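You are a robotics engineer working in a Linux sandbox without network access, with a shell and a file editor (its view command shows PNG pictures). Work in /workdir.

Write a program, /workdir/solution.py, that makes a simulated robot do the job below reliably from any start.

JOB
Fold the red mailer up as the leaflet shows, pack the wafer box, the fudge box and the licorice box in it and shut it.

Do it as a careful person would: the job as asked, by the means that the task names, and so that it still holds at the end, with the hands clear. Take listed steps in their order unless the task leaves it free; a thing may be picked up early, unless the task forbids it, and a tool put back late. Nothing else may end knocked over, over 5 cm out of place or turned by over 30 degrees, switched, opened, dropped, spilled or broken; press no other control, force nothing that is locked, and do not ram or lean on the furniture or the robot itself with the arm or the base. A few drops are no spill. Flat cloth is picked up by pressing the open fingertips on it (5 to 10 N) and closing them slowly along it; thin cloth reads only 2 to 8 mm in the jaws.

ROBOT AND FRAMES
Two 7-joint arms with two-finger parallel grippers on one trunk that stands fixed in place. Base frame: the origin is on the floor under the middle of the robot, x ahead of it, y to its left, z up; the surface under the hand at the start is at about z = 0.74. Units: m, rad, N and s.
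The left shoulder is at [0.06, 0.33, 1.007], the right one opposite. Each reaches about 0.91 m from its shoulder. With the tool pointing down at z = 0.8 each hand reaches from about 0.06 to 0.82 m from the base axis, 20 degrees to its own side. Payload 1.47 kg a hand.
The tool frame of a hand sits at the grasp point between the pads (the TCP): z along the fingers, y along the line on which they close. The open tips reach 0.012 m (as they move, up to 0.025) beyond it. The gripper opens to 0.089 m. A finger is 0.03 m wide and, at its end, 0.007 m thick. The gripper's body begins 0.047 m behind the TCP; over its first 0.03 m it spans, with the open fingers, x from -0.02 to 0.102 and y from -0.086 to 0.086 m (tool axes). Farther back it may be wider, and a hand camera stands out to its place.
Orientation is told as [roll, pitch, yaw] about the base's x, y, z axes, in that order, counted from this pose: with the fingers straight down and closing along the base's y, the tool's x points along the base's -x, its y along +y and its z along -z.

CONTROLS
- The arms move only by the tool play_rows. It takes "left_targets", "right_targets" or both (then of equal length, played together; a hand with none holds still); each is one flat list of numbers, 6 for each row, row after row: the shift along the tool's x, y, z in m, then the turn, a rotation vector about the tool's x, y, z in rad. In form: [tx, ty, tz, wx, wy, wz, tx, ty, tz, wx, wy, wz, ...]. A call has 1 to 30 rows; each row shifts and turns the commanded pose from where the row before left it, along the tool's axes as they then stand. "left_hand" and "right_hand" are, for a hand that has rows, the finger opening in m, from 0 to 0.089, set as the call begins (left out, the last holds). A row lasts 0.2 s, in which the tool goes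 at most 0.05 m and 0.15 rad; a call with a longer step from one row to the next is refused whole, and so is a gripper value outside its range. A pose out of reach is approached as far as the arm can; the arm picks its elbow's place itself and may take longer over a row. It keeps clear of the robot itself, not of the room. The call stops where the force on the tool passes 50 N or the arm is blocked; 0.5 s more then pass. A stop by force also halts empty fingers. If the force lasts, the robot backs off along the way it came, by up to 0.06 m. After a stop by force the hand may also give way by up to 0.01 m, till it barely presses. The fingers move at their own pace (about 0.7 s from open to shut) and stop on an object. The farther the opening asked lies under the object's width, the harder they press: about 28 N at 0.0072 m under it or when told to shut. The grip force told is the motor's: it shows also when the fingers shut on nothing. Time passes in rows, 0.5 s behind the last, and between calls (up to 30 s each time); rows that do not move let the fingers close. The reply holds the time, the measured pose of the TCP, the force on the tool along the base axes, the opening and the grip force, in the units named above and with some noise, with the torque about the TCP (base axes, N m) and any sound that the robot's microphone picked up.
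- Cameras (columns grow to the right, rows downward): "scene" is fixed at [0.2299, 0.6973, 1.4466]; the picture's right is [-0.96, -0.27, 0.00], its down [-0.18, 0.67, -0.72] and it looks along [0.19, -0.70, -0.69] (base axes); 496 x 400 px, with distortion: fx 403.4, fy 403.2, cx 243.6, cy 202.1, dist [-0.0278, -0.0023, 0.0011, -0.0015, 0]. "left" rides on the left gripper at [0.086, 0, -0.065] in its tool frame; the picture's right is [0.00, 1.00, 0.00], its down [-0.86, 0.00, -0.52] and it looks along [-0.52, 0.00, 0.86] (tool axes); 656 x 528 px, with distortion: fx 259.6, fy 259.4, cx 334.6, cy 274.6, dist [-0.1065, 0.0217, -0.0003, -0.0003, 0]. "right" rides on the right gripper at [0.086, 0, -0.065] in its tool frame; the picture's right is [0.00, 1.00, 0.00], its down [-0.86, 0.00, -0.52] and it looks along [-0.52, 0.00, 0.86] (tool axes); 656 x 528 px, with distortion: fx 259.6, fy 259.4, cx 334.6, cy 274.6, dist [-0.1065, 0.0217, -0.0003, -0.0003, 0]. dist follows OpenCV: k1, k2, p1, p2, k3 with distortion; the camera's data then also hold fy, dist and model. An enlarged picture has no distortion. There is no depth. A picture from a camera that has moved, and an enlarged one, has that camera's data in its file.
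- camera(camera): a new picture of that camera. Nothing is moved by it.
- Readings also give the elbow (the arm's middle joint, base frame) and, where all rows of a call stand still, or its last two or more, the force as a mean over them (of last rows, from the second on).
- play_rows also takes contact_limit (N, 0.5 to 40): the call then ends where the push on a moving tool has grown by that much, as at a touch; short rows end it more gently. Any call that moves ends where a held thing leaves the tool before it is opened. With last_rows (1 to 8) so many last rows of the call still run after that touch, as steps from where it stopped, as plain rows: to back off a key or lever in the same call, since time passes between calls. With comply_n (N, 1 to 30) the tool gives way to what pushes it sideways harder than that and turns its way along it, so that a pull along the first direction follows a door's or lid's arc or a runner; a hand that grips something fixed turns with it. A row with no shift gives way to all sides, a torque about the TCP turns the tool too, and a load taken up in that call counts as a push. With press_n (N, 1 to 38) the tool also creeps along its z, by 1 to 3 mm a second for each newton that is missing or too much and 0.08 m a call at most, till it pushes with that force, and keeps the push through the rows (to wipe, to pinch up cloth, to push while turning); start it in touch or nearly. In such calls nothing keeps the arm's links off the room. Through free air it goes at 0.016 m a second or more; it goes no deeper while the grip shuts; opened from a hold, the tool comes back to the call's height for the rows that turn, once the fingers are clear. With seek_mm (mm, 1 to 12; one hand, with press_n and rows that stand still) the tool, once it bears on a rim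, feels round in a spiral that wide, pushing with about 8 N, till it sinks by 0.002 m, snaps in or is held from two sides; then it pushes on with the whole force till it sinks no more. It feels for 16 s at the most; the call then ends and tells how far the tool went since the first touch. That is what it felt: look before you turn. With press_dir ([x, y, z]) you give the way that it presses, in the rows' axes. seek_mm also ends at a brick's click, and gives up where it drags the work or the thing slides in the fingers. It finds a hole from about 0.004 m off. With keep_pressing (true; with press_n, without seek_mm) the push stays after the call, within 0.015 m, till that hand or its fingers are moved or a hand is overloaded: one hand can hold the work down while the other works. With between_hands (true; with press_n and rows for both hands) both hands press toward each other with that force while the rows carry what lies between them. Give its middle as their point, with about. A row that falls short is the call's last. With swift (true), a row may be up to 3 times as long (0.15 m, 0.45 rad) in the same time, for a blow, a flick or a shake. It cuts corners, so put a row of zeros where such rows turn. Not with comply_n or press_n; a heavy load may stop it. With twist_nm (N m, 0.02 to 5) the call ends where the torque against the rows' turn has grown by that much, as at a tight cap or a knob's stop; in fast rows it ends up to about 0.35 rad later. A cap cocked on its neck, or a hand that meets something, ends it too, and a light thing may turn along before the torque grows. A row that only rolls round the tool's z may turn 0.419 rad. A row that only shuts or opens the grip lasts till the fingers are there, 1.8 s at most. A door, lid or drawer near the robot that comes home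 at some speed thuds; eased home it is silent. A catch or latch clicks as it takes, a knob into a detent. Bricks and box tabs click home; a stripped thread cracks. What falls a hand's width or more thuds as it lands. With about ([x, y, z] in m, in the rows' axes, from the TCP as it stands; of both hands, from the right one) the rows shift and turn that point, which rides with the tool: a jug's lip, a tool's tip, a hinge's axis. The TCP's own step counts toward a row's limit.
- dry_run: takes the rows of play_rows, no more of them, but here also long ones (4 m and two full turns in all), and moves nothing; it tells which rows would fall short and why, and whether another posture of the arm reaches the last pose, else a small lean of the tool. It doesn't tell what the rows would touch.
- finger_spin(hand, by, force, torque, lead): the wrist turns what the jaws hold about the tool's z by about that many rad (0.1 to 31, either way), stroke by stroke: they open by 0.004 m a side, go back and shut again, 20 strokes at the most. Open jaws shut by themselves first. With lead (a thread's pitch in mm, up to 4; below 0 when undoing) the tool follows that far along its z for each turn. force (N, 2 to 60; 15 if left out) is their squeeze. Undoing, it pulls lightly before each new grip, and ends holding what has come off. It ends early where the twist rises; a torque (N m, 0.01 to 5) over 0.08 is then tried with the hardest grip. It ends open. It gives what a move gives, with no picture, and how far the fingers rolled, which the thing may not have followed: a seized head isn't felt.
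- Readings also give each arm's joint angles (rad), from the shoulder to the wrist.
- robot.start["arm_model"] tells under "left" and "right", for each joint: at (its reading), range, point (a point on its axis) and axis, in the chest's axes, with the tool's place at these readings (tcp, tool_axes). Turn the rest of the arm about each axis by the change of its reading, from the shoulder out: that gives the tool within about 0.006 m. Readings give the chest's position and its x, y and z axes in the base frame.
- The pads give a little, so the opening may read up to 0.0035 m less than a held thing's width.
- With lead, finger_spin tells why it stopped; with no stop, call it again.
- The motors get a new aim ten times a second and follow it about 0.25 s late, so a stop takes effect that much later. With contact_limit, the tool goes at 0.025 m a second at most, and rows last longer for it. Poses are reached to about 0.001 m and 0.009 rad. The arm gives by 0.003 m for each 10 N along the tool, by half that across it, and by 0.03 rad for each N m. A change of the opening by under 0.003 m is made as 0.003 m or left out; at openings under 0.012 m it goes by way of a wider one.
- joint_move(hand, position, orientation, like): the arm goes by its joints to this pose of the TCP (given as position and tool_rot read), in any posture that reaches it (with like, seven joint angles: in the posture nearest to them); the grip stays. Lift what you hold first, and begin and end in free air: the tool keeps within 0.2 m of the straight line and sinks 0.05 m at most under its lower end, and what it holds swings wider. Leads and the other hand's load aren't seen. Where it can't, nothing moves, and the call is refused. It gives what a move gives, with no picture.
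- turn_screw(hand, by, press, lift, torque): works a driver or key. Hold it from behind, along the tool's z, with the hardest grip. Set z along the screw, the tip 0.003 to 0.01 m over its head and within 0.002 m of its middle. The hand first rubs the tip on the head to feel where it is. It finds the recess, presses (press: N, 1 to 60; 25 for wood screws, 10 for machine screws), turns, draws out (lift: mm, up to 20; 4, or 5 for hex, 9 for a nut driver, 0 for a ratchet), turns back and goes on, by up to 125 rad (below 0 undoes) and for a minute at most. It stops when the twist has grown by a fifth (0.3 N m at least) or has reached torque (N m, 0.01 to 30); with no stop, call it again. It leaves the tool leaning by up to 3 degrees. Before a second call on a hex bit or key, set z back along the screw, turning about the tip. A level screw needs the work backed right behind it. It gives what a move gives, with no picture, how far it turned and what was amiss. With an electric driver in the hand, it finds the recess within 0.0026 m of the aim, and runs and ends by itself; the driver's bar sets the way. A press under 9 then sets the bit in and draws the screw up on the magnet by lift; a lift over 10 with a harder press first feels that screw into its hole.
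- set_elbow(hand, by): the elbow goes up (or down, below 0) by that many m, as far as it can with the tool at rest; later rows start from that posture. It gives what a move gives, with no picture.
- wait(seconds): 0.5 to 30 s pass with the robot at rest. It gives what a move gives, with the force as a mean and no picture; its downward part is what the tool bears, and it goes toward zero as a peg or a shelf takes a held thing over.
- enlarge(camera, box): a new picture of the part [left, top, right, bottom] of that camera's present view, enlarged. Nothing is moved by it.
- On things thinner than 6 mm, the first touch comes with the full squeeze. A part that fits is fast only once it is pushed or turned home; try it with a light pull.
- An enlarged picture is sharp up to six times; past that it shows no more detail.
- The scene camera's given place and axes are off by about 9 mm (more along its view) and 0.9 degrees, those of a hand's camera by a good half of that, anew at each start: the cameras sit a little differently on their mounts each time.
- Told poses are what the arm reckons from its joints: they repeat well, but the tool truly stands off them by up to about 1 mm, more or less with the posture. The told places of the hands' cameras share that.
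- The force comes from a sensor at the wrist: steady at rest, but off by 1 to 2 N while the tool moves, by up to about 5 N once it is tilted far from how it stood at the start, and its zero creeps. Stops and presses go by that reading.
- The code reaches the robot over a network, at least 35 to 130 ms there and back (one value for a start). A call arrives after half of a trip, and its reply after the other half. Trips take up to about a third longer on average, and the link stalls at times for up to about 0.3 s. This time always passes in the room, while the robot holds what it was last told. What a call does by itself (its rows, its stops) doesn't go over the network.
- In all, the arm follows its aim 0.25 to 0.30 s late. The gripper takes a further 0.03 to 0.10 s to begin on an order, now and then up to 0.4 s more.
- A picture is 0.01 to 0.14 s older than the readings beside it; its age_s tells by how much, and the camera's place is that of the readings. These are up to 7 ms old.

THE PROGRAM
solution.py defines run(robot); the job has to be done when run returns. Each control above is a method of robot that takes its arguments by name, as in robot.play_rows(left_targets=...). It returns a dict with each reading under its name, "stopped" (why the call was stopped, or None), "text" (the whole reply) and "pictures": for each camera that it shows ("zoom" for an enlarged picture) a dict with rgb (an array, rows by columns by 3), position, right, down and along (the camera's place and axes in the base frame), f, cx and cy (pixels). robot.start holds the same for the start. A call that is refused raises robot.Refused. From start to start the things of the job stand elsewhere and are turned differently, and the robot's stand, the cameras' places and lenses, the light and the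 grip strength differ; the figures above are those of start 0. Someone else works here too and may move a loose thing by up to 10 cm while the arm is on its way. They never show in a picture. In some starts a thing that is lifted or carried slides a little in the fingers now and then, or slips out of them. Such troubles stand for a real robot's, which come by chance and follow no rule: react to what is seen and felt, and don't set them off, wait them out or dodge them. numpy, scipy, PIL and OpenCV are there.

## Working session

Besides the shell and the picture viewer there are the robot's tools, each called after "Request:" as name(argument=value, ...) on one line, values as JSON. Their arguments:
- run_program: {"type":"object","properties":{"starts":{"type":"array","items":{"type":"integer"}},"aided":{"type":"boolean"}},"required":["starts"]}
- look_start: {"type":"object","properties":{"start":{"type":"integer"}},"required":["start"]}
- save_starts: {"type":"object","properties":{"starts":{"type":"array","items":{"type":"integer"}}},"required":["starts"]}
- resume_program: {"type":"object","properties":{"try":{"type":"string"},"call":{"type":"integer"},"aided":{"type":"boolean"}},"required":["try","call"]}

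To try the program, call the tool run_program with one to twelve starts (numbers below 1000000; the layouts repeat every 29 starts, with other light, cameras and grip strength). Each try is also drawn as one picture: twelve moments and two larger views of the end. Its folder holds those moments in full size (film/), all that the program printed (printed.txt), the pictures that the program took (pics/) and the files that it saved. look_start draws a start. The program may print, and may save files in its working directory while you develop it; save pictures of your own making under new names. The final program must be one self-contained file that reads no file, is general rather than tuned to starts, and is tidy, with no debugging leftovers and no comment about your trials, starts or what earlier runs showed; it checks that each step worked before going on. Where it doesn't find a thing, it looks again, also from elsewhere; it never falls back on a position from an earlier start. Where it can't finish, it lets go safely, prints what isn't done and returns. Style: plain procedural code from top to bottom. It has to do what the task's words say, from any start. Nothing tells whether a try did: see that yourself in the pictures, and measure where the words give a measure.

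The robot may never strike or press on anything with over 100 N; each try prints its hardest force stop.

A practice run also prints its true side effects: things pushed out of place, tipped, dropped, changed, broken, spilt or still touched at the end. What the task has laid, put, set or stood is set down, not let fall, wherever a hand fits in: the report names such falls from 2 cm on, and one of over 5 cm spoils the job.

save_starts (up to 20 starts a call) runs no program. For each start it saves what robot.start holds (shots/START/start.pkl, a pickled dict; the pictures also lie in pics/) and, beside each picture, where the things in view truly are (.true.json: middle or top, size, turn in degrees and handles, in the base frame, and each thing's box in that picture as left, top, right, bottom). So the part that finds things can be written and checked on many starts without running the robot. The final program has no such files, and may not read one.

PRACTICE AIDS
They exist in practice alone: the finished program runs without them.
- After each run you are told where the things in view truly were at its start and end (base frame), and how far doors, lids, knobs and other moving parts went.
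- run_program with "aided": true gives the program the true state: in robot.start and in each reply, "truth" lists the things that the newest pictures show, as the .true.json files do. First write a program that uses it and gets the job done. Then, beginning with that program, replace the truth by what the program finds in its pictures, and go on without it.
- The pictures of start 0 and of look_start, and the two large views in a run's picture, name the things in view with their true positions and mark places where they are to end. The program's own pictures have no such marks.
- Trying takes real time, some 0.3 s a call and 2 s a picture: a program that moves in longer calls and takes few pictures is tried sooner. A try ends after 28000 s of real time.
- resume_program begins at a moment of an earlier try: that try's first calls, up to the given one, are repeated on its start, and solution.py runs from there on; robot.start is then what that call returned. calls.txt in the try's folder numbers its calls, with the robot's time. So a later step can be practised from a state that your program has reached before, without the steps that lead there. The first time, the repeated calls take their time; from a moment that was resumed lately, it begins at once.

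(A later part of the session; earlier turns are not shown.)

```bash
cd /workdir && ls && wc -l src/*.py
```

```text
__pycache__
build.sh
ds.py
e1.py
final.sh
geo.py
kin.py
lib.py
lib0.py
lib1.py
mock.py
mont.py
off.py
pics
runs
shots
solution.py
src
start0
tmp
vis.py
  392 src/a_core.py
   59 src/b_model.py
  159 src/b_vision.py
  185 src/b_world.py
  514 src/c_steps.py
   17 src/d_run.py
   86 src/dev.py
 1412 total
```

```bash
cd /workdir && cat src/a_core.py
```

```text
"""Fold the red mailer, pack the three boxes into it and shut it.

Lengths are in mm and angles in degrees, except in calls to the robot. World frame: the base
frame with z counted from the table top. Mailer frame: origin in the middle of the mailer's
floor, u toward the lid, v to the left, z up. A pose is a pair (position, rotation matrix).
"""
import cv2
import numpy as np
from scipy.optimize import least_squares
from scipy.spatial.transform import Rotation

LEFT, RIGHT = 'left', 'right'
SIDE = {LEFT: 1, RIGHT: -1}
OTHER = {LEFT: RIGHT, RIGHT: LEFT}
CAMERAS = ('scene', LEFT, RIGHT)
TABLE = np.array([0.0, 0.0, 740.0])
DOWN = np.diag([-1.0, 1.0, -1.0])
FINGER_EDGE = 15.4
RIGHT_WALL = -480

# What the program knows: the last reading, each hand's target, the mailer's place and folds, the boxes and so on.
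S = {}


# ---------------------------------------------------------------- poses

def cos(angle):
    return np.cos(np.radians(angle))


def sin(angle):
    return np.sin(np.radians(angle))


def wrap(angle, period=360):
    return (angle + period / 2) % period - period / 2


def turn(x=0.0, y=0.0, z=0.0):
    return Rotation.from_rotvec([x, y, z], degrees=True).as_matrix()


def turn_between(first, second):
    return Rotation.from_matrix(first.T @ second).as_rotvec()


def aim(yaw, lean_u=0, lean_v=0):
    """Hand pointing down, its camera toward -u at yaw 0, its wrist leaning toward u and v."""
    return turn(-lean_v, lean_u) @ turn(z=yaw) @ DOWN


def fingertip(opening=0, edge=0):
    """The middle of the fingertips in the tool frame, or with edge=1 their edge on the camera's side."""
    return np.array([edge * FINGER_EDGE, 0, np.interp(opening, [0, 20, 50, 65, 89], [24.2, 25.2, 22.8, 19.7, 12])])


def tip_at(u, v, z, rotation, opening=0, edge=0):
    return np.array([u, v, z]) - rotation @ fingertip(opening, edge), rotation


def edge_at(yaw, out, across, z, lean):
    """The shut fingers' edge, `out` from the mailer's middle in the direction `yaw` and facing it."""
    return tip_at(*turn(z=yaw) @ [out, across, z], turn(z=yaw) @ aim(0, lean), edge=1)


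def carried(place, pose):
    """A pose given in the frame that lies at place = (x, y, yaw)."""
    rotation = turn(z=place[2])
    return rotation @ pose[0] + [place[0], place[1], 0], rotation @ pose[1]


def to_world(pose):
    return carried(S['place'], pose)


def to_mailer(pose):
    x, y, yaw = S['place']
    return turn(z=-yaw) @ (pose[0] - [x, y, 0]), turn(z=-yaw) @ pose[1]


def measured(hand):
    reading = S['reading']
    rotation = Rotation.from_euler('xyz', reading[hand + '_tool_rot']).as_matrix() @ DOWN
    return np.array(reading[hand + '_position']) * 1000 - TABLE, rotation


def tip_now(hand, edge=0):
    position, rotation = to_mailer(measured(hand))
    return position + rotation @ fingertip(0, edge)


def shifted(hand, du=0, dv=0, dz=0):
    position, rotation = to_mailer(S['target'][hand])
    return position + [du, dv, dz], rotation


def force(hand):
    return turn(z=-S['place'][2]) @ S['reading'][hand + '_ft_force']


def opening(hand):
    return S['reading'][hand + '_gripper_width'] * 1000


def subdivide(start, path, step, angle=0.12):
    poses = []
    for end in path:
        shift, rotation = end[0] - start[0], turn_between(start[1], end[1])
        count = int(max(1, np.ceil(np.linalg.norm(shift) / step), np.ceil(np.linalg.norm(rotation) / angle)))
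        for part in np.arange(1, count + 1) / count:
            poses.append((start[0] + part * shift, start[1] @ Rotation.from_rotvec(part * rotation).as_matrix()))
        start = end
    return poses


# ---------------------------------------------------------------- arm postures

def arm_chain(hand, joints):
    """Joint points, joint axes, TCP and tool rotation for each row of joint angles."""
    model = S['arm_model'][hand]
    rotation = np.tile(np.eye(3), (len(joints), 1, 1))
    origin = np.tile(S['chest'], (len(joints), 1))
    points, axes = [], []
    for k in range(7):
        point, axis = 1000 * np.array(model['point'][k]), np.array(model['axis'][k])
        points.append(origin + rotation @ point)
        axes.append(rotation @ axis)
        step = Rotation.from_rotvec(np.outer(joints[:, k] - model['at'][k], axis)).as_matrix()
        origin = origin + np.einsum('nij,nj->ni', rotation, point - step @ point)
        rotation = rotation @ step
    tcp = origin + rotation @ (1000 * np.array(model['tcp']))
    return np.stack(points, 1), np.stack(axes, 1), tcp, rotation @ np.transpose(model['tool_axes'])


def follow(hand, joints, pose, steps, free=(1, 1, 1, 1, 1, 1, 1)):
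    """Joint angles near the given ones that reach the pose, and by how much they miss it."""
    for _ in range(steps):
        points, axes, tcp, tool = arm_chain(hand, joints)
        error = np.hstack([pose[0] - tcp, 300 * Rotation.from_matrix(pose[1] @ tool.transpose(0, 2, 1)).as_rotvec()])
        jacobian = np.dstack([np.cross(axes, tcp[:, None] - points), 300 * axes]) * np.array(free)[:, None]
        square = jacobian.transpose(0, 2, 1) @ jacobian + 200 * np.eye(6)
        change = (jacobian @ np.linalg.solve(square, error[..., None]))[..., 0]
        joints = joints + change / np.maximum(1, np.abs(change).max(1, keepdims=True) / 0.3)
    return joints, np.linalg.norm(error, axis=1)


def wall_gap(hand, joints):
    """How far the forearm, which bulges along the elbow's axis, stays off the room's right wall in each posture."""
    points, axes, _, _ = arm_chain(hand, joints)
    return np.minimum(points[:, 3, 1] - 125 * np.abs(axes[:, 3, 1]) - 45, points[:, 4, 1] - 90) - RIGHT_WALL


def arm_gap(hand, joints):
    """How far the forearm stays off the other arm, where that now stands, in each posture."""
    points = arm_chain(hand, joints)[0]
    other = arm_chain(OTHER[hand], np.array([S['reading'][OTHER[hand] + '_joint angles']]))[0][0]
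    other = np.concatenate([np.linspace(other[3], other[4], 8), np.linspace(other[4], other[6], 3)])
    forearm = np.linspace(points[:, 3], points[:, 4], 6, axis=1)[:, :5]
    return np.linalg.norm(forearm[:, :, None] - other, axis=3).min((1, 2)) - 175


def posture_margin(hand, joints):
    """How far (rad) each posture stays from joint stops, full stretch, the body, the other arm and the wall."""
    low, high = np.transpose(S['arm_model'][hand]['range'])
    elbow = arm_chain(hand, joints)[0][:, 3]
    return np.min([2 * (joints - low).min(1), 2 * (high - joints).min(1), joints[:, 3] - 0.4, 3.1 - joints[:, 3],
                   2.6 - joints[:, 5], (elbow[:, 2] - 300) / 200, (elbow[:, 1] - 120 if hand == LEFT else -20 - elbow[:, 1]) / 200,
                   arm_gap(hand, joints) / 100, wall_gap(hand, joints) / 100], axis=0)


def best_posture(hand, path):
    """The joint angles at the start of a path (world frame) from which the arm follows it best."""
    wrist = path[0][0] - 247 * path[0][1][:, 2] - arm_chain(hand, np.zeros((1, 7)))[0][0, 0]
    heading = -SIDE[hand] * np.arctan2(wrist[1], wrist[0])
    start = np.array([[heading - 0.6 * elbow, 0.2, elbow, 2.0, roll, 0.9, spin]
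                      for elbow in np.linspace(-1.5, 1.5, 11) for roll in (-1.2, 0, 1.2) for spin in (-2, 0, 2)])
    start, _ = follow(hand, start, path[0], 50, free=(1, 1, 0, 1, 1, 1, 1))
    start[:, ::2] = wrap(start[:, ::2], 2 * np.pi)
    joints, margin, travel = start, np.full(len(start), 0.7), 0
    for pose in path[:1] + subdivide(path[0], path[1:], 40, 0.2):
        before = joints
        joints, miss = follow(hand, joints, pose, 4)
        margin = np.minimum(margin, posture_margin(hand, joints) - miss / 10)
        travel = np.maximum(travel, np.abs(joints - before).max(1))
    best = np.argmax(margin - 0.08 * np.abs(start[:, 2]) - 0.5 * travel)
    return start[best], margin[best]


# ---------------------------------------------------------------- moving

def record(reading, hand):
    """Keep the reply to a move of this hand, and check that what was held is held still."""
    pressing = OTHER[hand] + '_still pressing with'
    before, S['reading'] = S['reading'], reading
    if pressing in before and pressing not in reading:
        raise RuntimeError('the holding hand gave way')
    if S['taken from'] is not None and reading['right_gripper_force'] < 1.2:
        S['taken from'] = None
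        raise RuntimeError('the box slipped out of the fingers')


def play(hand, poses, **options):
    rows, last = [], S['target'][hand]
    for pose in poses:
        rows += [*last[1].T @ (pose[0] - last[0]) / 1000, *turn_between(last[1], pose[1])]
        last = pose
    record(S['robot'].play_rows(**{hand + '_targets': [float(x) for x in rows]}, **options), hand)
    S['target'][hand] = measured(hand) if S['reading']['stopped'] or 'press_n' in options else last
    S['clicks'] += 'click' in S['reading']['text']
    return S['reading']['stopped']


def steer_elbow(hand, poses):
    """Move the right elbow inward if these rows would bring it to the wall. Tells how many of them to play now.

    An elbow that leans inward goes farther in as it is lowered; one that leans outward comes in as it is raised.
    """
    for tries in range(3 if hand == RIGHT else 0):
        postures = [np.array([S['reading'][hand + '_joint angles']])]
        for pose in poses:
            postures.append(follow(hand, postures[-1], pose, 3)[0])
        gaps, leans = wall_gap(hand, np.vstack(postures))[1:], arm_chain(hand, np.vstack(postures))[1][:, 3, 2]
        outward = (gaps < 0) & (leans[1:] > 0.07)
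        if tries < 2 and (outward[0] or gaps.min() < -8 and leans[0] < -0.12):
            record(S['robot'].set_elbow(hand=hand, by=0.1 if outward[0] else -0.025), hand)
        else:
            return max(np.argmax(outward), 1) if outward.any() else len(poses)
    return len(poses)


def move(hand, path, step=30, grip=None, slack=15, **options):
    """Move along poses given in the mailer frame. True if a contact limit ended the move."""
    if grip is not None:
        options[hand + '_hand'] = grip / 1000
    poses = subdivide(S['target'][hand], [to_world(pose) for pose in path], step)
    while poses:
        count = steer_elbow(hand, poses[:30])
        stopped = play(hand, poses[:count], **options)
        position, rotation = measured(hand)
        if stopped and 'left the tool' in stopped:
            gaps = [np.linalg.norm(p - position) + 200 * np.linalg.norm(turn_between(r, rotation)) for p, r in poses[:count]]
            rest = subdivide((position, rotation), poses[int(np.argmin(gaps)):], step)
            poses = [(position, rotation)] * 6 * ('press_n' in options) + rest
        elif stopped and 'contact_limit' in options:
            return True
        elif stopped or np.linalg.norm(position - S['target'][hand][0]) > slack:
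            S['target'][hand] = position, rotation
            raise RuntimeError(f'the {hand} hand did not get where it was sent ({stopped or "fell short"})')
        else:
            poses = poses[count:]
    return False


def touch(hand, pose, limit, step=2):
    return move(hand, [pose], step=step, contact_limit=limit)


def set_grip(hand, width, rows=4):
    move(hand, [shifted(hand)] * rows, grip=width, slack=40)


def wait(seconds):
    S['reading'] = S['robot'].wait(seconds=seconds)


def joint_move(hand, pose, joints):
    low, high = np.transpose(S['arm_model'][hand]['range'])
    try:
        reading = S['robot'].joint_move(
            hand=hand, position=[float(x) for x in (pose[0] + TABLE) / 1000],
            orientation=[float(x) for x in Rotation.from_matrix(pose[1] @ DOWN).as_euler('xyz')],
            like=[float(x) for x in np.clip(joints, low, high)])
    except S['robot'].Refused:
        return False
    record(reading, hand)
    S['target'][hand] = measured(hand)
    if reading['stopped']:
        raise RuntimeError(f'the {hand} arm was stopped on its way')
    return np.linalg.norm(S['target'][hand][0] - pose[0]) < 15


def stages_to(hand, joints, extra):
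    """Poses and postures to go by, if the arm would stray on its direct way to this posture.

    They keep the hand from swinging down, far ahead or across, and the arm off the wall and the other arm.
    """
    present = S['reading'][hand + '_joint angles']
    low, high = np.tile(np.transpose(S['arm_model'][hand]['range']), 4) + [[0.1], [-0.1]]

    def costs(stages):
        way = np.vstack([present, stages.reshape(4, 7), joints])
        postures = np.array([np.interp(np.linspace(0, 5, 11), range(6), angles) for angles in way.T]).T
        points, _, tcp, _ = arm_chain(hand, postures)
        off_line = (np.linspace(tcp[0], tcp[-1], 11) + [170, 0, extra] - tcp) * [-1, SIDE[hand], 1]
        too_near = np.maximum(0, np.transpose([RIGHT_WALL + 130 - tcp[:, 1], RIGHT_WALL + 150 - points[:, 4, 1],
                                               -3 * wall_gap(hand, postures) - 30, -arm_gap(hand, postures)]))
        strays = np.hstack([off_line, too_near - np.linspace(too_near[0], too_near[-1], 11)])[1:-1]
        return np.concatenate([np.maximum(strays, 0).ravel(), 30 * np.diff(way, axis=0).ravel()])
    direct = np.clip(np.linspace(present, joints, 6)[1:-1].ravel(), low, high)
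    if not extra and costs(direct).max() < 40 and wall_gap(hand, np.array([present, joints])).min() > -10:
        return []
    stages = least_squares(costs, direct, bounds=(low, high), max_nfev=25).x.reshape(4, 7)
    return list(zip(zip(*arm_chain(hand, stages)[2:]), stages))


def swing_to(hand, path):
    """Go by the joints to the first pose of the path, in the posture that suits all of it."""
    path = [to_world(pose) for pose in path]
    joints, _ = best_posture(hand, path)
    for extra in (0, 20, 80):
        for pose, stage in stages_to(hand, joints, extra):
            joint_move(hand, pose, stage)
        if joint_move(hand, path[0], joints):
            return
    raise RuntimeError(f'the {hand} arm found no way to its next place')


def raised(pose, height):
    return np.array([pose[0][0], pose[0][1], max(pose[0][2], height)]), pose[1]


def travel_height():
    """TCP height at which a hand passes over the mailer as it now stands."""
    return max(panel[:, 2].max() for panel in panel_outlines(S['fold']).values()) + 90


def rise(hand):
    """Go straight up. A press that was kept ends on the way and leaves the hand a little short."""
    S['target'][hand] = measured(hand)
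    move(hand, [raised(shifted(hand), travel_height())], slack=60)
    S['target'][hand] = measured(hand)


def approach(hand, path, grip=0):
    """Come over the start of the path, look where the mailer lies now, and go down to it."""
    height, before = travel_height(), S['place'].copy()
    rise(hand)
    swing_to(hand, [raised(path[0], height)] + path + [raised(path[-1], height)])
    look(hand)
    if np.linalg.norm((S['place'] - before) / (25, 25, 8)) > 1:
        raise RuntimeError('the mailer had moved')
    move(hand, [raised(path[0], height), path[0]], grip=grip)


def parking(hand):
    """The hand's pose at rest: on its own side, its camera on the mailer and its fingers out of the view."""
    return np.array([440, 150 + 290 * SIDE[hand], 300]), aim(-90 * SIDE[hand], 0, 15 * SIDE[hand])


def sidestep(hand):
    """Get a hand that is stuck in the air off the wall or out from under the other arm."""
    position, rotation = S['target'][hand] = measured(hand)
    if position[2] > 100:
        step = np.clip(parking(hand)[0][1] - position[1], -70, 70)
        move(hand, [to_mailer((position + [0, step, 0], rotation))], step=5, slack=80, contact_limit=5)


def withdraw(hand):
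    parked = parking(hand)
    if np.linalg.norm(measured(hand)[0] - parked[0]) > 5:
        rise(hand)
        swing_to(hand, [to_mailer(parked)])
    if opening(hand) < 85:
        set_grip(hand, 88)


def press_down(hand, newtons, brace=0):
    """Press on what lies under the fingers; slanted toward the shoulder, as the arm yields outward."""
    position, rotation = S['target'][hand]
    inward = (arm_chain(hand, np.zeros((1, 7)))[0][0, 0] - position) * [1, 1, 0]
    way = 0.2 * inward / np.linalg.norm(inward) + [0, 0, -1]
    rows = [(position, rotation)] * 8 + [to_world(shifted(hand, du=brace))] * 4 * (brace != 0)
    way = rotation.T @ way / np.linalg.norm(way)
    play(hand, rows, press_n=newtons, keep_pressing=True, press_dir=[float(x) for x in way])


def pin(hand, u, v, rotation, spread=0, z=3, newtons=26, brace=0, then=()):
    """Hold the mailer down with the fingertips at this point of it."""
    z += FINGER_EDGE * abs(rotation[2, 0]) + (4.7 + spread / 2) * abs(rotation[2, 1])
    path = [tip_at(u, v, z + height, rotation, spread) for height in (50, 6, -6)]
    approach(hand, path + [carried(place, path[1]) for place in then], grip=spread)
    move(hand, path[1:2])
    if not touch(hand, path[2], 4):
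        raise RuntimeError('the mailer was not under the holding hand')
    press_down(hand, newtons, brace)
    S['held at'][hand], S['fold']['floor'] = measured(hand)[0], 0


def keep_up(holder):
    """The mailer goes along with the hand that holds it when that yields."""
    S['place'][:2] += (measured(holder)[0] - S['held at'][holder])[:2]
    S['held at'][holder] = measured(holder)[0]
```

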